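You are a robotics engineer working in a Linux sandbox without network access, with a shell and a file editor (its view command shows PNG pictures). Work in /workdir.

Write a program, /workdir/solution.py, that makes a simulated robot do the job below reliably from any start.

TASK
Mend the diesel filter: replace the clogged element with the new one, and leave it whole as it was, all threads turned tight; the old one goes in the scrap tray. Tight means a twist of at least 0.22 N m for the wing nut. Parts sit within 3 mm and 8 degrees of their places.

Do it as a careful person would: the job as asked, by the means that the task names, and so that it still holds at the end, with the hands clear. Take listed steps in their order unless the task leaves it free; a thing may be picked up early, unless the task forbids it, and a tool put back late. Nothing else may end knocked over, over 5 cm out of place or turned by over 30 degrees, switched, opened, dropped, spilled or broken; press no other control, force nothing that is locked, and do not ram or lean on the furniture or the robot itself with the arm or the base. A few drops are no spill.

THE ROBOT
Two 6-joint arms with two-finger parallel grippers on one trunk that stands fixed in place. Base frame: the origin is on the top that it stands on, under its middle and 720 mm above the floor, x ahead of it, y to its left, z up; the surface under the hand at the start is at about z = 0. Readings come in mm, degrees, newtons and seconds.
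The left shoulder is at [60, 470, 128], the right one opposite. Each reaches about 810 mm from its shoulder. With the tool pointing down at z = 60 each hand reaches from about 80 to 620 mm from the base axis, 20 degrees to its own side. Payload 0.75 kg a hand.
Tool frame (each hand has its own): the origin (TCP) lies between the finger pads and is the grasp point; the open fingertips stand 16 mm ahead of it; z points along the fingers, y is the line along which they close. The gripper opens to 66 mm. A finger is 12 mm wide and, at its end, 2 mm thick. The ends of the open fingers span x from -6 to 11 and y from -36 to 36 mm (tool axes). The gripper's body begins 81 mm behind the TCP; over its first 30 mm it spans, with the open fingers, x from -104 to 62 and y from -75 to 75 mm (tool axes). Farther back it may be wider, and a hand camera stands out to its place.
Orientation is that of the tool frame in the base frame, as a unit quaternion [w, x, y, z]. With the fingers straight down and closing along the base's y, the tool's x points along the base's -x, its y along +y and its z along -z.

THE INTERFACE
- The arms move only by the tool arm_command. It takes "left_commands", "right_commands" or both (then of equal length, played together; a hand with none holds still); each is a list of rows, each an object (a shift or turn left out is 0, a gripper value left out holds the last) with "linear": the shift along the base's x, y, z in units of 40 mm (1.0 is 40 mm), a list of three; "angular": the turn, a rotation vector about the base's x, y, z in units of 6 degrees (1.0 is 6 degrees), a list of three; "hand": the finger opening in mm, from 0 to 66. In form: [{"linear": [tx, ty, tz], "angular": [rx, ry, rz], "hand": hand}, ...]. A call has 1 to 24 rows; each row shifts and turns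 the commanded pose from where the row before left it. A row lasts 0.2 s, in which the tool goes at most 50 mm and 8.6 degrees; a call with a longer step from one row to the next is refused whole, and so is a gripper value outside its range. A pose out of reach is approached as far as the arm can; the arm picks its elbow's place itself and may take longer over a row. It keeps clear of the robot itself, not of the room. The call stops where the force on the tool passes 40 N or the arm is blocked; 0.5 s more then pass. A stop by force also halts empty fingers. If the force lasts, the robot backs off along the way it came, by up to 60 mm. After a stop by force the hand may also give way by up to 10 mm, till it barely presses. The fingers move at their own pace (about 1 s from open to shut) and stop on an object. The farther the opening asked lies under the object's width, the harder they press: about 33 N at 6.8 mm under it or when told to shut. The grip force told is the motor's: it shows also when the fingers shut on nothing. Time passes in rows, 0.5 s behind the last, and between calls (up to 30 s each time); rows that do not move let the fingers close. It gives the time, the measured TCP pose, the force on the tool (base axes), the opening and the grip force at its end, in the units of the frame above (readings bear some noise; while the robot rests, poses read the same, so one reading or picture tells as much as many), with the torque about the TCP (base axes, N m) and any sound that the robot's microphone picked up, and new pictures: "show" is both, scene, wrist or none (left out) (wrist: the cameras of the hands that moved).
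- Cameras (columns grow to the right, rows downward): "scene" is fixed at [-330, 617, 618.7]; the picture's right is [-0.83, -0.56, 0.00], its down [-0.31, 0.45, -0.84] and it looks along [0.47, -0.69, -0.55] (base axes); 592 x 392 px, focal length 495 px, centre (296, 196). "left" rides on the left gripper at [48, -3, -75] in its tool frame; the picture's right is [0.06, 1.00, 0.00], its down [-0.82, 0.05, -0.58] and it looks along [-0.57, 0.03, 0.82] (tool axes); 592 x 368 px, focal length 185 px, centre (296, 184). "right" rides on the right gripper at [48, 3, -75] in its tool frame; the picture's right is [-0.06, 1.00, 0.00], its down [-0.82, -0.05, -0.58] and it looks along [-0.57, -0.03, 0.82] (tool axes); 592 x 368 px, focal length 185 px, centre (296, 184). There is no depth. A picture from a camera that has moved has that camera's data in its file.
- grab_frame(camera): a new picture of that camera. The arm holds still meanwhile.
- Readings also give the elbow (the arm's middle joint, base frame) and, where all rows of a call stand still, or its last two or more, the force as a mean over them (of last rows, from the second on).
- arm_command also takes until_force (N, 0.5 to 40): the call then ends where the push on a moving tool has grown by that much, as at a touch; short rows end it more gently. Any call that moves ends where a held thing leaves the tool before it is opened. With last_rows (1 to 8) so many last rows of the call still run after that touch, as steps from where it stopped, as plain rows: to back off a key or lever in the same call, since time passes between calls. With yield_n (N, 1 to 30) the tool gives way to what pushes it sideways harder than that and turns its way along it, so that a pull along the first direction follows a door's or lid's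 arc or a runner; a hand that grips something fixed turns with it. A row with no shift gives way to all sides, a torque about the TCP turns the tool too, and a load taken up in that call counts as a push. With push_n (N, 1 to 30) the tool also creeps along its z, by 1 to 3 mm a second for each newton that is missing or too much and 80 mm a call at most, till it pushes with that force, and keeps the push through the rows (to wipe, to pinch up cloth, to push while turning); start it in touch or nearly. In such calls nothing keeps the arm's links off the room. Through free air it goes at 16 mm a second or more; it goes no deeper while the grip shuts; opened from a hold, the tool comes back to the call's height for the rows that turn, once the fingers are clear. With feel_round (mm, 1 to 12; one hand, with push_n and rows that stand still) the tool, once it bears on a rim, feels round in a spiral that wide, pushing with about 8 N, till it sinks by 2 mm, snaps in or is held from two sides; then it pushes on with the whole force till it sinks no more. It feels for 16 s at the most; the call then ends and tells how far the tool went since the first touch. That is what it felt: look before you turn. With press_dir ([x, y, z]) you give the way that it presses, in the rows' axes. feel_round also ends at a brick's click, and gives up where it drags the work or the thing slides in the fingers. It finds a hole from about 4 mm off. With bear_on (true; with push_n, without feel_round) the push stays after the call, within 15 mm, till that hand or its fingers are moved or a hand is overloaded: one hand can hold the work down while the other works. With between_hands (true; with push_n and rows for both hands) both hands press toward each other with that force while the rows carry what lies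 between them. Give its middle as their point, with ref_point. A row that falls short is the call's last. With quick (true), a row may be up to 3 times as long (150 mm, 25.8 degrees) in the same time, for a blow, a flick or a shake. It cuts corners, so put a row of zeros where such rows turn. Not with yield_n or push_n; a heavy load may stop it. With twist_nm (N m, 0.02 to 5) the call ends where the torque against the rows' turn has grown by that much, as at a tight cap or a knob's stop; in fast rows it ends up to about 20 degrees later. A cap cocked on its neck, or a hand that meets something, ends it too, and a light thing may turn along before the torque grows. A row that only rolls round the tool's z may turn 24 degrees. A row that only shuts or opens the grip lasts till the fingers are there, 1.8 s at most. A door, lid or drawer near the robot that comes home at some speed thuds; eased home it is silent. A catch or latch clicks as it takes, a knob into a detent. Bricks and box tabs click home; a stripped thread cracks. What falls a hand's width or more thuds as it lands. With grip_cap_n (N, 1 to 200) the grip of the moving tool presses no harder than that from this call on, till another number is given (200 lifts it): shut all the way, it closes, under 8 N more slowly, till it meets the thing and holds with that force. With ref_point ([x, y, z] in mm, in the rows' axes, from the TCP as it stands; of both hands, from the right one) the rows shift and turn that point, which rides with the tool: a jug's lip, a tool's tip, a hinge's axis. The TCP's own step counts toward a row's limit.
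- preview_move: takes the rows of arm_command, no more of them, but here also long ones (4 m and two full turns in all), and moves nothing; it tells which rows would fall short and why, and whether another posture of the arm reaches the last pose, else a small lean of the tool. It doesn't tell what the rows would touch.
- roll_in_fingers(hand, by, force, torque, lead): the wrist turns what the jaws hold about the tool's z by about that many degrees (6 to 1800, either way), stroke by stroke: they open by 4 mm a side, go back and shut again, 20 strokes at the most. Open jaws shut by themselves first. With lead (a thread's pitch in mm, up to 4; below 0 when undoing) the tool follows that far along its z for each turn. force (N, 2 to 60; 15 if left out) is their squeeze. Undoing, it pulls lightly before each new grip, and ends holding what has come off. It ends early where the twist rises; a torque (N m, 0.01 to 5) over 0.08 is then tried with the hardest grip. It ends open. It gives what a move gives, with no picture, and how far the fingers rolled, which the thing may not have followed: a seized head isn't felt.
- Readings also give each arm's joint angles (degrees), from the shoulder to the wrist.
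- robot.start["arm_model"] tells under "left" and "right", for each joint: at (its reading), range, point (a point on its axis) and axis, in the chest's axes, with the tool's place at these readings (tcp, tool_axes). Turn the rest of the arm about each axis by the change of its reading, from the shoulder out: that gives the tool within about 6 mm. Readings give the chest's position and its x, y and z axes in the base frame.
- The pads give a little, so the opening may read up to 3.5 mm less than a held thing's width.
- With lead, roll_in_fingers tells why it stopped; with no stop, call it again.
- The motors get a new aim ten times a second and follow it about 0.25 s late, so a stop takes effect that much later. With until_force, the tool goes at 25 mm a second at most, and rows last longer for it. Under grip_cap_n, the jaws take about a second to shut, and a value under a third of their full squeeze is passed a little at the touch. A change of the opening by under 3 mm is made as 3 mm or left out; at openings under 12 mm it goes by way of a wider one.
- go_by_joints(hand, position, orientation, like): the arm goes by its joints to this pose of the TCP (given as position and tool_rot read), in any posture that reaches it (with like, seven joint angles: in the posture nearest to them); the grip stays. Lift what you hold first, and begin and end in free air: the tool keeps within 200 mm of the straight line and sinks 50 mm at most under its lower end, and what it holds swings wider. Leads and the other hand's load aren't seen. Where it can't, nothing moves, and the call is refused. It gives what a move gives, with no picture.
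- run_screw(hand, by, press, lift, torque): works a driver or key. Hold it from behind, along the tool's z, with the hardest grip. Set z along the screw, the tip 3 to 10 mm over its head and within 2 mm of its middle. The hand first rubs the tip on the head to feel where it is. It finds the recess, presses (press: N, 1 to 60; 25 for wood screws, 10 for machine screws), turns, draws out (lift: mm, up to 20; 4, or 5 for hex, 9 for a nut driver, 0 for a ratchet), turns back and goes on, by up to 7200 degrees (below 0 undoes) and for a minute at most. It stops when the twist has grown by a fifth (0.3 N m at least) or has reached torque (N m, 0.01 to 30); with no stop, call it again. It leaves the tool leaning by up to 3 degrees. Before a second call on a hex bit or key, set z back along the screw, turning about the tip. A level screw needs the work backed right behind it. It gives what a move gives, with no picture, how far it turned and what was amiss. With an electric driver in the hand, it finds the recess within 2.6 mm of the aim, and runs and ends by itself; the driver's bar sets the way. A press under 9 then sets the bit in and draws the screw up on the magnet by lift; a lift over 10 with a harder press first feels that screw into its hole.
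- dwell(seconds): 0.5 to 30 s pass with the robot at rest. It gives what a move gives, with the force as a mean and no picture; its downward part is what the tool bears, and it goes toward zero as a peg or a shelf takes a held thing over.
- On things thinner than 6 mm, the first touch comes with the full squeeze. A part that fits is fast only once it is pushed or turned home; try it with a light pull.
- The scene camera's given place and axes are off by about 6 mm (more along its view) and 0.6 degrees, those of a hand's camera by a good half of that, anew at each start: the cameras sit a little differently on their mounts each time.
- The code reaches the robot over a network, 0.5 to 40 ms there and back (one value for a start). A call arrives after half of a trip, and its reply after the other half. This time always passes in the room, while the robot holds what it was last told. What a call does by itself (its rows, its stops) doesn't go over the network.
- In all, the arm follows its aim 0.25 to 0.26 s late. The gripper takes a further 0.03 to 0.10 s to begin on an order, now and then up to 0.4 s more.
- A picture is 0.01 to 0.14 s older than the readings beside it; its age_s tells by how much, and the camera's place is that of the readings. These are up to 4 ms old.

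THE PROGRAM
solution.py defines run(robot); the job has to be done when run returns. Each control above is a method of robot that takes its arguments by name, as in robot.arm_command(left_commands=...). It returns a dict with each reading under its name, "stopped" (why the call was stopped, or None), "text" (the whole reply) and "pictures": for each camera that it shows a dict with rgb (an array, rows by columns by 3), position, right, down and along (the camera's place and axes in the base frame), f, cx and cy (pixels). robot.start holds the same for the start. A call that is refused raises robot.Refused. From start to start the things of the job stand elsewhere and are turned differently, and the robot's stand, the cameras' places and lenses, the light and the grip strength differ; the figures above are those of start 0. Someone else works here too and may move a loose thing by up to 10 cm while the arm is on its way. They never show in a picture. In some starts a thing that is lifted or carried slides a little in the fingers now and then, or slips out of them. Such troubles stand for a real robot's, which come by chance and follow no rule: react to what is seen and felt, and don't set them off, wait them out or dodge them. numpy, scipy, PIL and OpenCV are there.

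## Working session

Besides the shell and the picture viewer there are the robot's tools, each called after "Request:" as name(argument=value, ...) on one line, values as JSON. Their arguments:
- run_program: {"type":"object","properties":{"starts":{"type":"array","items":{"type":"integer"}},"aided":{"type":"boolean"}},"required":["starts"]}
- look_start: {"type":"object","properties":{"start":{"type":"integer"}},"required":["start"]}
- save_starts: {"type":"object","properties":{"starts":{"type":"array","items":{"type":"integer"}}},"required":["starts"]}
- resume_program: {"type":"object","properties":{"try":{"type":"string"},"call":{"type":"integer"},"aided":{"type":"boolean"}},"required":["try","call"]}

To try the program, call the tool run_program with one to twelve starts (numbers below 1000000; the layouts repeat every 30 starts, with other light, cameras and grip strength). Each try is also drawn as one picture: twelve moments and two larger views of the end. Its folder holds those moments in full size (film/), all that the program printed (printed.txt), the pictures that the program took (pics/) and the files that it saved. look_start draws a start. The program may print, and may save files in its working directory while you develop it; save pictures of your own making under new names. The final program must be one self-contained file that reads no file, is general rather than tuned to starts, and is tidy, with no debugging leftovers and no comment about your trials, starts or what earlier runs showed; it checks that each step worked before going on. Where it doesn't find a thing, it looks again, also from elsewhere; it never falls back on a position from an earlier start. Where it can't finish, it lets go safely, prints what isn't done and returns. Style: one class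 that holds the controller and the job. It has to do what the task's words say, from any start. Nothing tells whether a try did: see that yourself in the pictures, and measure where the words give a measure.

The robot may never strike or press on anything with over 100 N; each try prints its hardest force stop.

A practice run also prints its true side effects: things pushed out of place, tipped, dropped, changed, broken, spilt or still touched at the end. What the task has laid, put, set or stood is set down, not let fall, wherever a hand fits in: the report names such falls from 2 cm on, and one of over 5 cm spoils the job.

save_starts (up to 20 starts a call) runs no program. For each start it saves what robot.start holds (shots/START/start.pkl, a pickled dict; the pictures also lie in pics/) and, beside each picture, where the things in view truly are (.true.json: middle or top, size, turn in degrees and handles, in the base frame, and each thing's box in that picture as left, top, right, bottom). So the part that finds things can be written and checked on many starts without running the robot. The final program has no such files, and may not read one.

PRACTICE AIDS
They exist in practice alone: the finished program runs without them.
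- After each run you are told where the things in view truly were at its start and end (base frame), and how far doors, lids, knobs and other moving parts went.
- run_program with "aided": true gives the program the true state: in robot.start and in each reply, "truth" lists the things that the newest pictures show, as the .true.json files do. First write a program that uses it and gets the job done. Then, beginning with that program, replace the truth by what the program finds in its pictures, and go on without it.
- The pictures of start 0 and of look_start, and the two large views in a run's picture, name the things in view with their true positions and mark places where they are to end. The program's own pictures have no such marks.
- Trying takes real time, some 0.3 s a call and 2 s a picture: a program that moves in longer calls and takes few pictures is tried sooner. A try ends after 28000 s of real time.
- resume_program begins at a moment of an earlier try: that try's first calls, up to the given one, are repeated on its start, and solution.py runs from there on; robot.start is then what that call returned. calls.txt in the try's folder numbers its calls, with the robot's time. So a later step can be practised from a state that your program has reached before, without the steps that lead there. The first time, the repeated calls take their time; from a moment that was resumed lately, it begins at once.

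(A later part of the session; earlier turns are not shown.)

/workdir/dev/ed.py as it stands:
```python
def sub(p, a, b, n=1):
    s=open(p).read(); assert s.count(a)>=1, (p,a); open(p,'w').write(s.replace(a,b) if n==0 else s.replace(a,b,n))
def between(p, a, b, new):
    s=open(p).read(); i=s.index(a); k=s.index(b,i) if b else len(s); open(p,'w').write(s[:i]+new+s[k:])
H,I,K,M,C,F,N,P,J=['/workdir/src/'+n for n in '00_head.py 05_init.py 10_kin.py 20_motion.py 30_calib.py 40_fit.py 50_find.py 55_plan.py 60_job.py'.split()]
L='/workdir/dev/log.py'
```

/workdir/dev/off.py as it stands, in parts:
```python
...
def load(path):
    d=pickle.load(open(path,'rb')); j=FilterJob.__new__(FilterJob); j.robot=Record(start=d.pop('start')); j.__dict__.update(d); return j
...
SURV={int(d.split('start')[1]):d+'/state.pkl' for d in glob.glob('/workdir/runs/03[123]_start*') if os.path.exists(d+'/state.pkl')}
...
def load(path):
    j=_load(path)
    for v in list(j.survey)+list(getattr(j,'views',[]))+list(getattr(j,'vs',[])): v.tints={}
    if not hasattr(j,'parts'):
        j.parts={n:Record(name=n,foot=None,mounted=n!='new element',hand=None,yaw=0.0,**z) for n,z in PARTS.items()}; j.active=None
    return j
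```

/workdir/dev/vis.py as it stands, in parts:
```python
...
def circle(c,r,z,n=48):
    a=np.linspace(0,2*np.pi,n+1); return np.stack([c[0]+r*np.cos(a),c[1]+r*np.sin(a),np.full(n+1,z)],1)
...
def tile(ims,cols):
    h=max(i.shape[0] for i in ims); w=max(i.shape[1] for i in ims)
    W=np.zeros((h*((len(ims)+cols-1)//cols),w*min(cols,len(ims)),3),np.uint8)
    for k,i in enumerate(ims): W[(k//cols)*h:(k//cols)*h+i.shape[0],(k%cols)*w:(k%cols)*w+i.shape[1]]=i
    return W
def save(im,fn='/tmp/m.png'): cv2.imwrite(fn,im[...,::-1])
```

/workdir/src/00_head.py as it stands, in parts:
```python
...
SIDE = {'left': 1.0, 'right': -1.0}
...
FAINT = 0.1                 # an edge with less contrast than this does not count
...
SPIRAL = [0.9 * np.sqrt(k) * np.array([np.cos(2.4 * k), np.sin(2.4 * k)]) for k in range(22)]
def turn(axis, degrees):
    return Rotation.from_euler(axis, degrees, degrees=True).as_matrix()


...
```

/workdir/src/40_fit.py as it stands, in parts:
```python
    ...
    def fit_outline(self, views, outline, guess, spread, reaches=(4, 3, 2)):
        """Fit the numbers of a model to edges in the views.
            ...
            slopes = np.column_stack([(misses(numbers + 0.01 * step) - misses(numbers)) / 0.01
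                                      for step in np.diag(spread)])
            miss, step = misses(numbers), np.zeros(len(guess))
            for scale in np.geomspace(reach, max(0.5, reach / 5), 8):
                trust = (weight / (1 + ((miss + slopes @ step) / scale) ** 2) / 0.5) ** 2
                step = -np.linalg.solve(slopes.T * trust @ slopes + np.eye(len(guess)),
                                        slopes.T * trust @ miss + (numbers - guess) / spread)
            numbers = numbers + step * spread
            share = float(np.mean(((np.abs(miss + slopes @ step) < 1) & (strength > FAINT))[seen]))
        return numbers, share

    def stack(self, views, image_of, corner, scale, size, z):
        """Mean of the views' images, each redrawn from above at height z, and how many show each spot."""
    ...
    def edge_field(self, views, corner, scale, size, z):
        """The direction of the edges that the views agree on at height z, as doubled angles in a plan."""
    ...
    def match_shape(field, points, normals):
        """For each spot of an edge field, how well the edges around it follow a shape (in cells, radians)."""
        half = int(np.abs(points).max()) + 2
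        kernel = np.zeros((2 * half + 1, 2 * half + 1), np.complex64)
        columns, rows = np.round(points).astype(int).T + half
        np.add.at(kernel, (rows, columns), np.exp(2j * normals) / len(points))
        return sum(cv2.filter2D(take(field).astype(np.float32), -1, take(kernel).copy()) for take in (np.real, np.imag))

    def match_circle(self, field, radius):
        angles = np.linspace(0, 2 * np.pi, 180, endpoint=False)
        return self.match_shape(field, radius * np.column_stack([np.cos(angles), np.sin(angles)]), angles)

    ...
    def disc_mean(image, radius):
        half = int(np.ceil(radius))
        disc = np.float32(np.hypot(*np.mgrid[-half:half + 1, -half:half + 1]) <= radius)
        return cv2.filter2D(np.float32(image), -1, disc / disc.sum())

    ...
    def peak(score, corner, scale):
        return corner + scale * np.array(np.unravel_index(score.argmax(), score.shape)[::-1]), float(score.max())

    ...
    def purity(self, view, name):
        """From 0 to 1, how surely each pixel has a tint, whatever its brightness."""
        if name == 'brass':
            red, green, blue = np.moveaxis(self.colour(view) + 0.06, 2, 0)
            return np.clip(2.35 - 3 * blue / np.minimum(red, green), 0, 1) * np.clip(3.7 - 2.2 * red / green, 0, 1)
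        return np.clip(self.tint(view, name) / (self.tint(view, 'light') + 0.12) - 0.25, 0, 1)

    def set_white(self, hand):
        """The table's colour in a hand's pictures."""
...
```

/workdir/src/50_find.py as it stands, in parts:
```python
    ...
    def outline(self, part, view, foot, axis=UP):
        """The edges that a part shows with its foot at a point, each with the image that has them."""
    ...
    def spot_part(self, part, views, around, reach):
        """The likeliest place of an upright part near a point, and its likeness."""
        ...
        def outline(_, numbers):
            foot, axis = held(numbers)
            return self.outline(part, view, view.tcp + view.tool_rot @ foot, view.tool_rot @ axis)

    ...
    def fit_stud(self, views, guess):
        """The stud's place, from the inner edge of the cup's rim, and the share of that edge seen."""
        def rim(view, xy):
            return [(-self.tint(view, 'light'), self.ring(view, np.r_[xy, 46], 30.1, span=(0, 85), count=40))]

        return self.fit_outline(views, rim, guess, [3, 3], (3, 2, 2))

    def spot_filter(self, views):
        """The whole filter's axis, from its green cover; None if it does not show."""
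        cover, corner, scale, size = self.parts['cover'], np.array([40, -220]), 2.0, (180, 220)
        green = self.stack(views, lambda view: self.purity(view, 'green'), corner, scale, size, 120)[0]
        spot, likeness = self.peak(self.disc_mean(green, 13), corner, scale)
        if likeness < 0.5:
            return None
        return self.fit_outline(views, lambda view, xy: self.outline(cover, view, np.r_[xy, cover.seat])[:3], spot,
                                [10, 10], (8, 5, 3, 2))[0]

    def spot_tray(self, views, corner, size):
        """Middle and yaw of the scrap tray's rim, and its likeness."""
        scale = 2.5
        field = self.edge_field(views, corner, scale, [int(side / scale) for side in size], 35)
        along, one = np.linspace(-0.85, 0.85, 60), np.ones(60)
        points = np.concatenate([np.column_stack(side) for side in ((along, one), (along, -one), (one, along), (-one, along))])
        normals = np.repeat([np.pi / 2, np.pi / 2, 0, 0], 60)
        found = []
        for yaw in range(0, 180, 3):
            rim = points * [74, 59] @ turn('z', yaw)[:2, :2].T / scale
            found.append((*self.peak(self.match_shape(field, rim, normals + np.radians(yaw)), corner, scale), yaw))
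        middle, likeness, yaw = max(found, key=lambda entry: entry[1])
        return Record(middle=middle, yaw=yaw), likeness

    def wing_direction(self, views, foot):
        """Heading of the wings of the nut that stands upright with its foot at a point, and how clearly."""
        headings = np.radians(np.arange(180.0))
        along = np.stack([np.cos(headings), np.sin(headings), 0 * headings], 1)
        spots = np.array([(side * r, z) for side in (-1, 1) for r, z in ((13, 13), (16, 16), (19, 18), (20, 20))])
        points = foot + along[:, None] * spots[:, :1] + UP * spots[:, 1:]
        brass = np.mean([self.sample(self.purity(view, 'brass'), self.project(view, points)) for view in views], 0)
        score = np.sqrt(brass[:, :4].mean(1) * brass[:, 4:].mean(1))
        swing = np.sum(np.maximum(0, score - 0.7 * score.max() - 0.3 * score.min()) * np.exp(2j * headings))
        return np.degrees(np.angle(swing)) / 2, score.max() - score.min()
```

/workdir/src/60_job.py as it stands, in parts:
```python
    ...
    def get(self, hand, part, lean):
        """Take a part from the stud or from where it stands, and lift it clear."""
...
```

```bash
cd /workdir && cat > /tmp/a.py <<'EOF'
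exec(open('/workdir/dev/off.py').read())
a=pickle.load(open('/tmp/f0.pkl','rb'))
for s in sorted(SURV):
    j=load(SURV[s])
    if not j.white:
        for h in SIDE: j.set_white(h)
    views=j.survey
    cover, corner, scale, size = j.parts['cover'], np.array([40, -220]), 2.0, (180, 220)
    green = j.stack(views, lambda view: j.purity(view, 'green'), corner, scale, size, 120)[0]
    spot, likeness = j.peak(j.disc_mean(green, 13), corner, scale)
    t=time.time()
    sc=j.likeness(cover,views,corner,scale,size,40)
    green2=sum(j.disc_mean(j.stack(views, lambda view: j.purity(view, 'green'), corner, scale, size, z)[0],13) for z in (60,90,120))/3
    s2,l2=j.peak(sc,corner,scale); s3,l3=j.peak(green2,corner,scale)
    f,sh=j.fit_outline(views, lambda view, xy: j.outline(cover, view, np.r_[xy, cover.seat])[:3], s2,[10, 10], (5, 3, 2))
    print(s,a[s],'green',spot-a[s],'%.2f'%likeness,'lik',s2-a[s],'%.2f'%l2,'3',s3-a[s],'%.2f'%l3,'fit',f-a[s],'%.2f'%sh)
EOF
python3 /tmp/a.py
```

```text
0 [158.58  61.47] green [-2.58 -3.47] 0.72 lik [-2.58 -1.47] 0.56 3 [-2.58 -1.47] 0.80 fit [0.11 0.14] 0.72
1 [223.95 -45.2 ] green [-13.95   7.2 ] 0.69 lik [-5.95  1.2 ] 0.50 3 [-5.95  1.2 ] 0.85 fit [ 0.65 -0.42] 0.55
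2 [139.35 -40.02] green [-3.35  0.02] 0.64 lik [-1.35  0.02] 0.53 3 [-1.35 -3.98] 0.76 fit [0.04 0.31] 0.57
3 [126.7   32.25] green [-0.7  -2.25] 0.71 lik [-2.7  -0.25] 0.56 3 [-2.7   1.75] 0.80 fit [ 0.01 -0.13] 0.66
4 [171.98  34.61] green [-1.98 -2.61] 0.67 lik [-1.98 -0.61] 0.53 3 [-3.98 -0.61] 0.80 fit [-0.08 -0.05] 0.66
5 [161.59  30.19] green [-3.59 -2.19] 0.67 lik [-3.59 -0.19] 0.53 3 [-3.59 -0.19] 0.80 fit [ 0.06 -0.28] 0.59
6 [145.07 -24.21] green [-1.07  4.21] 0.68 lik [0.93 2.21] 0.54 3 [-3.07  0.21] 0.82 fit [-0.06  0.12] 0.70
7 [169.78  10.56] green [-3.78 -0.56] 0.66 lik [-3.78 -0.56] 0.54 3 [-3.78 -0.56] 0.81 fit [-0.01  0.02] 0.65
8 [156.79  13.5 ] green [-2.79 -1.5 ] 0.60 lik [-2.79  0.5 ] 0.49 3 [-2.79 -1.5 ] 0.73 fit [-0.08 -0.05] 0.69
9 [154.09 -38.74] green [-4.09  0.74] 0.63 lik [-2.09  0.74] 0.52 3 [-4.09 -1.26] 0.77 fit [0.03 0.24] 0.62
10 [228.31 -33.45] green [-16.31   3.45] 0.70 lik [-6.31  1.45] 0.48 3 [-6.31 -0.55] 0.84 fit [ 1.04 -0.74] 0.53
12 [151.37 -28.47] green [-1.37  2.47] 0.67 lik [0.63 0.47] 0.54 3 [-3.37 -1.53] 0.79 fit [0.11 0.48] 0.60
13 [182.24 -21.64] green [-4.24  3.64] 0.66 lik [-4.24  1.64] 0.52 3 [-4.24 -0.36] 0.80 fit [-0.05  0.02] 0.66
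14 [203.39  -4.2 ] green [-11.39   2.2 ] 0.65 lik [-5.39  0.2 ] 0.49 3 [-5.39  0.2 ] 0.81 fit [ 0.15 -0.18] 0.70
15 [229.95   6.08] green [-5.95 -0.08] 0.74 lik [-5.95 -0.08] 0.51 3 [ 6.05 -2.08] 0.87 fit [-1.21  0.26] 0.10
16 [129.07  13.51] green [-3.07 -1.51] 0.64 lik [-3.07  0.49] 0.51 3 [-3.07 -1.51] 0.75 fit [ 0.18 -0.18] 0.56
17 [143.39  26.09] green [-1.39 -4.09] 0.64 lik [-3.39 -0.09] 0.52 3 [-3.39 -0.09] 0.76 fit [ 0.14 -0.21] 0.55
18 [201.76 -21.91] green [-7.76  1.91] 0.69 lik [-5.76 -0.09] 0.53 3 [-3.76 -0.09] 0.83 fit [-0.05  0.03] 0.74
19 [138.52  31.31] green [ 1.48 -1.31] 0.69 lik [-0.52  0.69] 0.55 3 [-0.52  2.69] 0.79 fit [ 0.01 -0.17] 0.65
20 [164. -23.] green [-4.  1.] 0.63 lik [-4.  1.] 0.51 3 [-4. -1.] 0.77 fit [-0.15  0.1 ] 0.59
21 [201.27   3.54] green [-11.27   0.46] 0.65 lik [-5.27  0.46] 0.50 3 [-5.27  0.46] 0.81 fit [-0.07 -0.2 ] 0.66
22 [234.96 -16.04] green [-18.96   4.04] 0.73 lik [-16.96  10.04] 0.51 3 [-6.96  2.04] 0.85 fit [-14.66   8.63] 0.08
23 [140.47  20.21] green [-2.47 -2.21] 0.65 lik [-0.47 -0.21] 0.52 3 [-2.47 -0.21] 0.77 fit [ 0.02 -0.18] 0.56
24 [130.8   13.05] green [-0.8   2.95] 0.65 lik [ 3.2  -1.05] 0.53 3 [-0.8   2.95] 0.76 fit [-0.02 -0.  ] 0.61
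25 [166.32 -57.23] green [-0.32  3.23] 0.71 lik [-0.32  1.23] 0.57 3 [-2.32  1.23] 0.81 fit [0.2  0.13] 0.71
26 [238.84 -37.04] green [-18.84   1.04] 0.71 lik [-18.84   1.04] 0.49 3 [-6.84  1.04] 0.85 fit [-17.74   1.92] 0.04
27 [158.26 -10.03] green [-2.26  0.03] 0.65 lik [-0.26  0.03] 0.52 3 [-2.26 -1.97] 0.79 fit [0.1  0.11] 0.65
28 [199.42 -16.75] green [-9.42  2.75] 0.64 lik [-5.42  0.75] 0.50 3 [-5.42 -1.25] 0.80 fit [ 0.04 -0.08] 0.73
29 [131.09  31.12] green [ 0.91 -1.12] 0.69 lik [0.91 0.88] 0.56 3 [0.91 2.88] 0.79 fit [0.15 0.32] 0.57
```

```bash
cd /workdir && cat > /tmp/e.py <<'EOF'
exec(open('/workdir/dev/ed.py').read())
between(N,"    def spot_filter(","    def spot_tray(",'''    def spot_stud(self, views, around, reach):
        """The stud's likeliest place near a point, from the rim of the cup round it, and the share of the rim seen."""
        scale, half = 1.4, int((reach + 40) / 1.4)
        corner = around - scale * half
        field = self.edge_field(views, corner, scale, (2 * half + 1, 2 * half + 1), 46)
        score, found = self.match_circle(field, 30.1 / scale) + self.match_circle(field, 34 / scale), []
        for _ in range(8):
            spot = self.peak(score, corner, scale)[0]
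            found.append(self.fit_stud(views, spot))
            cv2.circle(score, np.int32((spot - corner) / scale), 3, 0, -1)
        return max(found, key=lambda entry: entry[1])

    def spot_filter(self, views):
        """The whole filter's axis, from its green cover, and how green it is there."""
        cover, corner, scale, size = self.parts['cover'], np.array([40, -220]), 2.0, (180, 220)
        green = sum(self.stack(views, lambda view: self.purity(view, 'green'), corner, scale, size, z)[0] for z in (60, 90, 120))
        spot, likeness = self.peak(self.disc_mean(green / 3, 13), corner, scale)
        return self.fit_outline(views, lambda view, xy: self.outline(cover, view, np.r_[xy, cover.seat])[:3], spot,
                                [10, 10], (8, 5, 3, 2))[0], likeness

''')
EOF
python3 /tmp/e.py; cat > /tmp/a.py <<'EOF'
exec(open('/workdir/dev/off.py').read())
a=pickle.load(open('/tmp/f0.pkl','rb')); E=[]
for s in sorted(SURV):
    j=load(SURV[s])
    if not j.white:
        for h in SIDE: j.set_white(h)
    f,l=j.spot_filter(j.survey); E.append(np.linalg.norm(f-a[s]))
print(np.round(E,1))
for s in (3,15,10,29):
    j=load('runs/036_start%d/state.pkl'%s); out=[]
    for i,v in enumerate(j.views):
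        if v.stud is None or ('grip_nut' in v.stack[-1] and i%3): continue
        t=time.time(); xy,sh=j.spot_stud([v],v.stud+[20,-30],120)
        d=np.linalg.norm(v.tcp[:2]-v.stud)
        out.append('d%d:e%.0f/%.2f'%(d,np.linalg.norm(xy-v.stud),sh))
    print(s,*out,time.time()-t)
EOF
python3 /tmp/a.py
```

```text
[ 0.2  0.9  0.3  0.1  0.1  0.3  0.1  0.   0.1  0.2  1.3  0.5  0.1  0.2 13.8  0.3  0.3  0.1  0.2  0.2  0.2  1.   0.2  0.   0.3  0.7  0.1  0.1  0.3]
3 d2:e0/0.70 d1:e120/0.55 d1:e1/0.85 d0:e0/0.90 d1:e157/0.47 d1:e0/0.85 d170:e132/0.20 d1:e26/0.03 d237:e203/0.59 d2:e1/0.82 d180:e1/1.00 d1:e1/1.00 d302:e3/1.00 d1:e0/1.00 d206:e137/0.53 d205:e154/0.30 d203:e1/0.62 d1:e2/0.95 d1:e0/0.97 d299:e159/0.32 d0:e2/0.97 d0:e0/0.93 d180:e144/0.32 d0:e0/0.95 d1:e0/0.88 d235:e187/0.23 d0:e1/0.93 d2:e120/0.42 d170:e200/0.50 d1:e116/0.40 d1:e121/0.42 d1:e45/0.38 d2:e121/0.55 0.07067704200744629
15 d0:e1/0.88 d1:e1/0.93 d0:e0/0.93 d1:e2/0.88 d0:e0/0.85 d1:e0/0.93 d175:e151/0.28 d0:e35/0.07 d244:e0/1.00 d1:e0/0.95 d292:e149/0.33 d0:e1/1.00 d177:e127/0.80 d2:e0/1.00 d228:e64/0.57 d230:e1/0.95 d204:e157/0.86 d0:e1/0.97 d0:e0/1.00 d175:e150/0.48 d1:e0/1.00 d0:e1/1.00 d0:e0/1.00 d2:e0/1.00 d293:e155/0.30 d1:e1/1.00 d0:e0/0.93 d0:e1/0.88 d243:e127/0.09 d1:e0/0.90 d2:e0/0.90 d175:e140/0.35 d0:e1/0.85 d0:e0/0.95 d0:e0/0.95 d1:e1/0.90 0.06479620933532715
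10 d0:e0/0.88 d1:e0/0.88 d1:e0/0.90 d0:e0/0.93 d0:e0/0.93 d2:e1/0.88 d170:e125/0.33 d180:e225/0.48 d165:e192/0.75 d167:e3/1.00 d2:e14/0.17 d168:e3/0.88 d1:e0/0.88 d284:e5/1.00 d2:e1/1.00 d242:e153/0.42 d1:e0/1.00 d230:e140/0.33 d227:e5/0.50 d267:e2/1.00 d5:e0/0.93 d2:e1/0.90 d11:e0/1.00 d240:e95/0.10 d2:e0/1.00 d2:e0/1.00 d283:e92/0.38 d4:e0/1.00 d5:e1/0.82 d167:e183/0.30 d175:e231/0.45 d165:e2/0.80 d157:e3/1.00 d166:e183/0.30 d174:e231/0.45 d164:e2/0.93 d159:e3/1.00 d166:e190/0.29 d174:e231/0.42 d165:e2/0.93 d157:e3/1.00 d166:e183/0.28 d176:e231/0.47 d166:e2/0.85 d158:e3/1.00 d165:e194/0.30 d175:e231/0.45 d166:e2/0.85 d158:e3/1.00 0.07050013542175293
29 d2:e31/0.30 d2:e1/0.93 d0:e0/0.85 d1:e0/0.60 d0:e0/0.60 d1:e1/0.62 d148:e123/0.42 d1:e55/0.33 d250:e136/0.77 d1:e0/0.70 d235:e1/1.00 d219:e1/0.82 0.06765222549438477
```

```bash
cd /workdir && cat > /tmp/e.py <<'EOF'
exec(open('/workdir/dev/ed.py').read())
between(N,"    def spot_stud(","    def spot_tray(",'''    def spot_filter(self, views, around, reach):
        """The stud's likeliest place near a point, by the green cover or else by the cup's rim, and its likeness."""
        scale, half = 2.0, int(reach / 2 + 20)
        corner, size = around - scale * half, (2 * half + 1, 2 * half + 1)
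        if self.parts['cover'].mounted:
            green = [self.stack(views, lambda view: self.purity(view, 'green'), corner, scale, size, z)[0] for z in (60, 90, 120)]
            score = self.disc_mean(np.mean(green, 0), 13)
        else:
            field = self.edge_field(views, corner, scale, size, 46)
            score = self.match_circle(field, 30.1 / scale) + self.match_circle(field, 34 / scale)
        spot, likeness = self.peak(score, corner, scale)
        stud, share = max((self.fit_stud(views, spot + 2 * offset) for offset in SPIRAL[::2]), key=lambda fit: fit[1])
        return (stud if share > 0.3 else spot), likeness

''')
sub(F,"""            share = float(np.mean(((np.abs(miss + slopes @ step) < 1) & (strength > FAINT))[seen]))
""","""            hits = (np.abs(miss + slopes @ step) < 1) & (strength > FAINT)
            share = hits.sum() / max(seen.sum(), 0.6 * len(seen) / len(views))
""")
EOF
python3 /tmp/e.py; cat > /tmp/a.py <<'EOF'
exec(open('/workdir/dev/off.py').read())
a=pickle.load(open('/tmp/f0.pkl','rb')); E=[]
for s in sorted(SURV):
    j=load(SURV[s])
    if not j.white:
        for h in SIDE: j.set_white(h)
    t=time.time(); f,l=j.spot_filter(j.survey,np.array([190,0]),160); E.append('%d:%.1f/%.2f/%.2f'%(s,np.linalg.norm(f-a[s]),l,j.fit_stud(j.survey,f)[1]))
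print(*E,time.time()-t)
for s in (3,15,10,29):
    j=load('runs/036_start%d/state.pkl'%s); out=[]
    for i,v in enumerate(j.views):
        if v.stud is None or ('grip_nut' in v.stack[-1] and i%3): continue
        j.parts['cover'].mounted=v.feet['cover'][1] and not (v.load and v.load[0]=='cover')
        t=time.time(); xy,l=j.spot_filter([v],v.stud+[20,-30],120)
        d=np.linalg.norm(v.tcp[:2]-v.stud)
        if d<30: out.append('%s:e%.0f/%.2f/%.2f'%('CR'[not j.parts['cover'].mounted],np.linalg.norm(xy-v.stud),l,j.fit_stud([v],xy)[1]))
    print(s,*out,time.time()-t)
EOF
python3 /tmp/a.py
```

```text
0:0.3/0.80/0.89 1:0.5/0.85/0.96 2:0.3/0.76/0.81 3:0.1/0.80/0.75 4:0.4/0.80/0.85 5:0.3/0.80/0.86 6:0.3/0.82/0.87 7:0.4/0.81/0.85 8:0.5/0.73/0.81 9:0.6/0.77/0.85 10:0.3/0.84/0.97 12:0.3/0.79/0.83 13:0.8/0.80/0.85 14:0.3/0.81/0.98 15:12.8/0.87/1.00 16:0.4/0.75/0.85 17:0.3/0.76/0.88 18:0.4/0.83/0.89 19:0.3/0.79/0.83 20:0.5/0.77/0.86 21:0.5/0.81/0.95 22:0.2/0.85/0.96 23:0.1/0.77/0.87 24:0.1/0.76/0.76 25:0.2/0.81/0.84 26:0.4/0.85/0.96 27:0.1/0.79/0.81 28:0.5/0.80/0.96 29:0.2/0.79/0.81 0.6836495399475098
3 C:e0/0.71/0.70 C:e0/0.71/0.65 C:e1/0.72/0.85 C:e0/0.75/0.90 C:e0/0.76/0.85 C:e0/0.77/0.85 C:e0/0.72/0.78 C:e1/0.94/0.80 R:e7/1.00/0.50 R:e7/1.01/0.55 R:e2/0.89/0.93 R:e6/1.22/0.42 R:e9/1.02/0.42 R:e7/1.31/0.47 R:e120/0.73/0.57 C:e0/0.95/0.88 C:e1/0.86/0.90 C:e0/0.72/0.90 C:e0/0.72/0.75 C:e0/0.77/0.80 C:e0/0.77/0.82 C:e0/0.70/0.88 0.06877017021179199
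15 C:e1/0.68/0.88 C:e1/0.71/0.93 C:e0/0.74/0.93 C:e2/0.74/0.88 C:e0/0.75/0.85 C:e0/0.75/0.93 C:e0/0.74/0.93 C:e0/0.95/0.95 R:e1/0.95/1.00 R:e0/0.97/1.00 R:e1/0.62/0.95 R:e10/1.17/0.38 R:e8/0.99/0.47 R:e1/0.84/0.97 R:e0/0.86/1.00 R:e8/1.10/0.47 R:e1/0.67/1.00 R:e0/0.64/0.93 C:e1/0.95/0.88 C:e0/0.90/0.90 C:e0/0.75/0.90 C:e0/0.74/0.85 C:e0/0.79/0.95 C:e0/0.81/0.95 C:e1/0.69/0.90 0.0750732421875
10 C:e0/0.68/0.88 C:e0/0.69/0.88 C:e0/0.70/0.90 C:e0/0.77/0.93 C:e0/0.78/0.93 C:e1/0.74/0.88 C:e0/0.68/0.85 C:e0/0.90/0.88 R:e1/0.99/1.00 R:e0/1.00/1.00 R:e0/1.10/0.93 R:e0/0.93/0.82 R:e12/1.13/0.33 R:e0/1.22/1.00 R:e0/1.25/1.00 R:e0/0.62/1.00 C:e1/0.90/0.82 0.0663151741027832
29 C:e1/0.73/0.75 C:e1/0.72/0.93 C:e0/0.77/0.85 C:e0/0.78/0.60 C:e0/0.77/0.60 C:e1/0.77/0.62 C:e0/0.75/0.82 C:e0/0.95/0.70 0.06933736801147461
```

```bash
cd /workdir && sed -i 's/spot + 2 \* offset) for offset in SPIRAL\[::2\])/spot + 3 * offset) for offset in SPIRAL)/' src/50_find.py && cat > /tmp/a.py <<'EOF'
exec(open('/workdir/dev/off.py').read())
ims=[]
for s in (3,15,10):
    j=load('runs/036_start%d/state.pkl'%s); out=[]
    for i,v in enumerate(j.views):
        if v.stack and v.stack[0].startswith('scrap') and not v.stack[-1].startswith('take'):
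            t=time.time(); tr,l=j.spot_tray([v],j.tray.middle-220,(440,440))
            tr2,l2=j.spot_tray([v],j.tray.middle+[-220,-220]+[0,150*np.sign(j.tray.middle[1])*-1],(440,440))
            print(s,i,v.tcp,j.tray,tr,'%.2f'%l,time.time()-t, j.spot_part(j.parts['old element'],[v],np.r_[j.tray.middle,4],20))
            ims.append(v.rgb)
    L=[]
    for i,v in enumerate(j.views):
        if v.stack and np.linalg.norm(v.tcp[:2]-j.tray.middle)>350: L.append(j.spot_tray([v],v.tcp[:2]-220,(440,440))[1])
    print('false',np.round(np.sort(L)[-6:],2))
save(tile(ims,2))
EOF
python3 /tmp/a.py
```

```text
3 36 [  95.11 -171.1   205.16] namespace(middle=array([  95., -170.]), yaw=99) namespace(middle=array([  95. , -167.5]), yaw=99) 0.51 0.4657270908355713 (array([ 110.4, -160.2,    4. ]), 0.33474963903427124)
3 37 [  94.59 -170.52  129.52] namespace(middle=array([  95., -170.]), yaw=99) namespace(middle=array([  62.5, -177.5]), yaw=9) 0.46 0.47005796432495117 (array([  96.4, -170. ,    4. ]), 0.7485791444778442)
false [0.31 0.32 0.34 0.35 0.36 0.38]
15 36 [ 124.63 -189.84  204.53] namespace(middle=array([ 125., -190.]), yaw=111) namespace(middle=array([ 125., -190.]), yaw=111) 0.43 0.47393178939819336 (array([ 118. , -205.4,    4. ]), 0.21899324655532837)
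15 37 [ 126.77 -192.73  129.41] namespace(middle=array([ 125., -190.]), yaw=111) namespace(middle=array([ 122.5, -192.5]), yaw=111) 0.58 0.4945404529571533 (array([ 125. , -191.4,    4. ]), 0.7892005443572998)
false [0.35 0.36 0.37 0.39 0.39 0.46]
10 39 [  56.55 -186.77  208.17] namespace(middle=array([  52.5, -190. ]), yaw=99) namespace(middle=array([  47.5, -185. ]), yaw=99) 0.40 0.49091386795043945 (array([  45.5, -204. ,    4. ]), 0.1784048080444336)
10 40 [  57.07 -182.46  135.09] namespace(middle=array([  52.5, -190. ]), yaw=99) namespace(middle=array([  50., -195.]), yaw=99) 0.47 0.49227046966552734 (array([  53.9, -184.4,    4. ]), 0.6031365394592285)
false [0.34 0.34 0.34 0.35 0.37 0.39]
```

View /tmp/m.png

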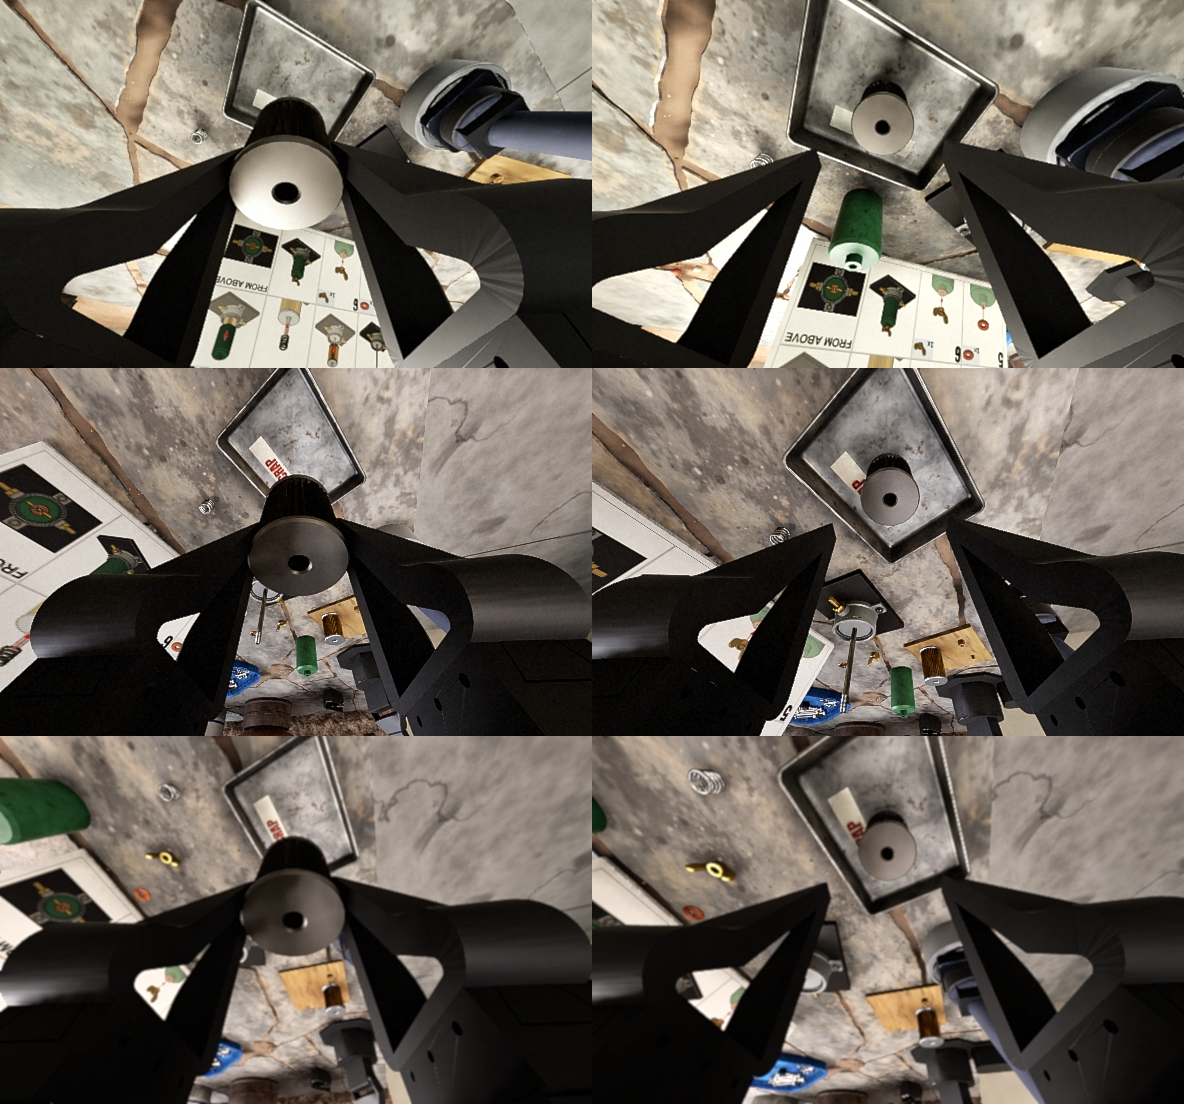

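```bash
cd /workdir && cat > /tmp/a.py <<'EOF'
exec(open('/workdir/dev/off.py').read())
along, one = np.linspace(-0.85, 0.85, 60), np.ones(60)
points = np.concatenate([np.column_stack(side) for side in ((along, one), (along, -one), (one, along), (-one, along))])
normals = np.repeat([np.pi / 2, np.pi / 2, 0, 0], 60)
for s in (3,15,10):
    j=load('runs/036_start%d/state.pkl'%s)
    vs=[v for v in j.views if v.stack and v.stack[0].startswith('scrap') and not v.stack[-1].startswith('take')]+j.survey
    corner=j.tray.middle-100; sc=1.25
    for z in (0,2,4,31,35):
        f=j.edge_field(vs,corner,sc,(160,160),z); row=[]
        for d in range(-8,4):
            row.append(max(j.match_shape(f,points*[74+d,59+d]@turn('z',y)[:2,:2].T/sc,normals+np.radians(y))[74:87,74:87].max() for y in j.tray.yaw+np.array([-1.5,0,1.5])))
        print(s,z,np.round(row,2))
EOF
python3 /tmp/a.py
```

```text
3 0 [0.46 0.44 0.47 0.54 0.61 0.65 0.68 0.66 0.63 0.59 0.58 0.52]
3 2 [0.46 0.43 0.52 0.58 0.66 0.66 0.67 0.65 0.63 0.58 0.56 0.5 ]
3 4 [0.46 0.43 0.57 0.64 0.68 0.66 0.64 0.63 0.6  0.54 0.52 0.49]
3 31 [0.52 0.49 0.51 0.55 0.55 0.61 0.7  0.74 0.76 0.67 0.58 0.48]
3 35 [0.47 0.49 0.51 0.53 0.63 0.72 0.73 0.71 0.67 0.6  0.52 0.41]
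15 0 [0.38 0.38 0.4  0.49 0.57 0.64 0.69 0.67 0.62 0.6  0.55 0.51]
15 2 [0.39 0.41 0.44 0.56 0.62 0.69 0.68 0.64 0.62 0.6  0.56 0.48]
15 4 [0.41 0.44 0.54 0.62 0.64 0.68 0.66 0.62 0.6  0.56 0.49 0.48]
15 31 [0.45 0.5  0.55 0.59 0.6  0.59 0.68 0.77 0.76 0.71 0.58 0.44]
15 35 [0.49 0.53 0.55 0.57 0.6  0.71 0.77 0.73 0.69 0.57 0.5  0.44]
10 0 [0.38 0.39 0.41 0.47 0.56 0.59 0.61 0.62 0.6  0.58 0.54 0.51]
10 2 [0.39 0.38 0.47 0.53 0.59 0.62 0.63 0.63 0.6  0.58 0.53 0.54]
10 4 [0.4  0.41 0.51 0.55 0.61 0.64 0.61 0.61 0.57 0.53 0.52 0.55]
10 31 [0.5  0.53 0.52 0.56 0.58 0.64 0.71 0.72 0.71 0.64 0.57 0.5 ]
10 35 [0.52 0.51 0.53 0.58 0.63 0.69 0.71 0.7  0.66 0.59 0.54 0.43]
```

```bash
cd /workdir && cat > /tmp/e.py <<'EOF'
exec(open('/workdir/dev/ed.py').read())
between(N,"    def spot_tray(","    def wing_direction(",'''    def spot_tray(self, views, corner, size):
        """Middle and yaw of the scrap tray, from its rim and its floor, and its likeness."""
        scale = 2.5
        levels = [(self.edge_field(views, corner, scale, [int(side / scale) for side in size], z), half)
                  for z, half in ((35, (72.5, 57.5)), (3, (70.5, 55.5)))]
        along, one = np.linspace(-0.85, 0.85, 60), np.ones(60)
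        points = np.concatenate([np.column_stack(side) for side in ((along, one), (along, -one), (one, along), (-one, along))])
        normals = np.repeat([np.pi / 2, np.pi / 2, 0, 0], 60)
        found = []
        for yaw in range(0, 180, 3):
            score = sum(self.match_shape(field, points * half @ turn('z', yaw)[:2, :2].T / scale, normals + np.radians(yaw))
                        for field, half in levels)
            found.append((*self.peak(score / 2, corner, scale), yaw))
        middle, likeness, yaw = max(found, key=lambda entry: entry[1])
        return Record(middle=middle, yaw=yaw), likeness

''')
EOF
python3 /tmp/e.py; cat > /tmp/a.py <<'EOF'
exec(open('/workdir/dev/off.py').read())
for s in (3,15,10):
    j=load('runs/036_start%d/state.pkl'%s); out=[]
    for i,v in enumerate(j.views):
        if v.stack and v.stack[0].startswith('scrap') and not v.stack[-1].startswith('take'):
            t=time.time(); tr,l=j.spot_tray([v],j.tray.middle-220,(440,440))
            print(s,i,v.tcp,j.tray,tr,'%.2f'%l,time.time()-t)
    L=[]
    for i,v in enumerate(j.views[::3]):
        if v.stack and np.linalg.norm(v.tcp[:2]-j.tray.middle)>350: L.append(j.spot_tray([v],v.tcp[:2]-220,(440,440))[1])
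    print('false',np.round(np.sort(L)[-6:],2))
for s in sorted(SURV):
    j=load(SURV[s])
    if not j.white:
        for h in SIDE: j.set_white(h)
    t=time.time(); tr,l=j.spot_tray(j.survey,np.array([-80.0, -420.0]), (450, 840))
    other=j.spot_tray(j.survey,np.array([-80.0, -420.0 if tr.middle[1]>0 else 0]), (450, 420))[1]
    T={x['name']:x for x in j.robot.start.get('truth',[])}
    print(s,tr.middle,tr.yaw,'%.2f %.2f'%(l,other),T.get('scrap tray',{}).get('centre'),'%.1f'%(time.time()-t),end=' | ')
EOF
python3 /tmp/a.py
```

```text
3 36 [  95.11 -171.1   205.16] namespace(middle=array([  95., -170.]), yaw=99) namespace(middle=array([  92.5, -167.5]), yaw=102) 0.63 0.48659420013427734
3 37 [  94.59 -170.52  129.52] namespace(middle=array([  95., -170.]), yaw=99) namespace(middle=array([  95. , -167.5]), yaw=99) 0.59 0.4873950481414795
false [0.2  0.26]
15 36 [ 124.63 -189.84  204.53] namespace(middle=array([ 125., -190.]), yaw=111) namespace(middle=array([ 122.5, -192.5]), yaw=111) 0.51 0.481839656829834
15 37 [ 126.77 -192.73  129.41] namespace(middle=array([ 125., -190.]), yaw=111) namespace(middle=array([ 122.5, -190. ]), yaw=111) 0.73 0.47669529914855957
false [0.24 0.24 0.34]
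10 39 [  56.55 -186.77  208.17] namespace(middle=array([  52.5, -190. ]), yaw=99) namespace(middle=array([  50., -190.]), yaw=99) 0.47 0.4818131923675537
10 40 [  57.07 -182.46  135.09] namespace(middle=array([  52.5, -190. ]), yaw=99) namespace(middle=array([  50. , -192.5]), yaw=99) 0.60 0.48633456230163574
false [0.23 0.28]
0 [ 115.  -222.5] 66 0.57 0.23 [108.0, -226.0, 18.0] 1.7 | 1 [ 100.  -262.5] 72 0.52 0.23 None 1.7 | 2 [  70.  -267.5] 96 0.48 0.24 [77.0, -271.0, 18.0] 1.7 | 3 [  95. -170.] 99 0.53 0.21 [99.0, -169.0, 18.0] 1.7 | 4 [ 142.5 -170. ] 117 0.62 0.27 [146.0, -172.0, 18.0] 1.7 | 5 [  90. -225.] 63 0.54 0.25 [86.0, -226.0, 18.0] 1.6 | 6 [157.5 215. ] 126 0.53 0.21 [163.0, 220.0, 18.0] 1.7 | 7 [  97.5 -222.5] 90 0.58 0.24 [102.0, -222.0, 18.0] 1.7 | 8 [ 105. -195.] 63 0.61 0.22 [104.0, -199.0, 18.0] 1.7 | 9 [ 145.  -257.5] 54 0.50 0.27 [146.0, -255.0, 18.0] 1.6 | 10 [  52.5 -190. ] 99 0.48 0.27 [53.0, -192.0, 18.0] 1.6 | 12 [187.5 185. ] 66 0.54 0.25 [191.0, 182.0, 18.0] 1.6 | 13 [180.  157.5] 90 0.53 0.26 [186.0, 160.0, 18.0] 1.7 | 14 [ 125. -265.] 105 0.44 0.22 [127.0, -266.0, 18.0] 1.7 | 15 [ 122.5 -192.5] 111 0.60 0.23 [115.0, -196.0, 18.0] 1.7 | 16 [  47.5 -197.5] 96 0.52 0.28 [45.0, -200.0, 18.0] 1.6 | 17 [ 105.  -182.5] 72 0.59 0.23 [108.0, -186.0, 18.0] 1.6 | 18 [170.  182.5] 90 0.55 0.21 [168.0, 187.0, 18.0] 1.6 | 19 [120. 240.] 105 0.53 0.24 [118.0, 240.0, 18.0] 1.6 | 20 [  92.5 -255. ] 72 0.54 0.23 None 1.6 | 21 [ 112.5 -230. ] 114 0.59 0.25 [115.0, -232.0, 18.0] 1.6 | 22 [  72.5 -217.5] 78 0.58 0.22 None 1.6 | 23 [  50. -215.] 93 0.49 0.25 [51.0, -216.0, 18.0] 1.6 | 24 [132.5 240. ] 120 0.55 0.25 [128.0, 239.0, 18.0] 1.6 | 25 [120.  222.5] 57 0.55 0.25 [117.0, 226.0, 18.0] 1.6 | 26 [  47.5 -247.5] 69 0.56 0.22 [51.0, -249.0, 18.0] 1.6 | 27 [107.5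 220. ] 117 0.54 0.22 [110.0, 223.0, 18.0] 1.7 | 28 [  22.5 -202.5] 99 0.50 0.29 [12.0, -203.0, 18.0] 1.7 | 29 [132.5 250. ] 63 0.49 0.25 [136.0, 253.0, 18.0] 1.7 | 
```

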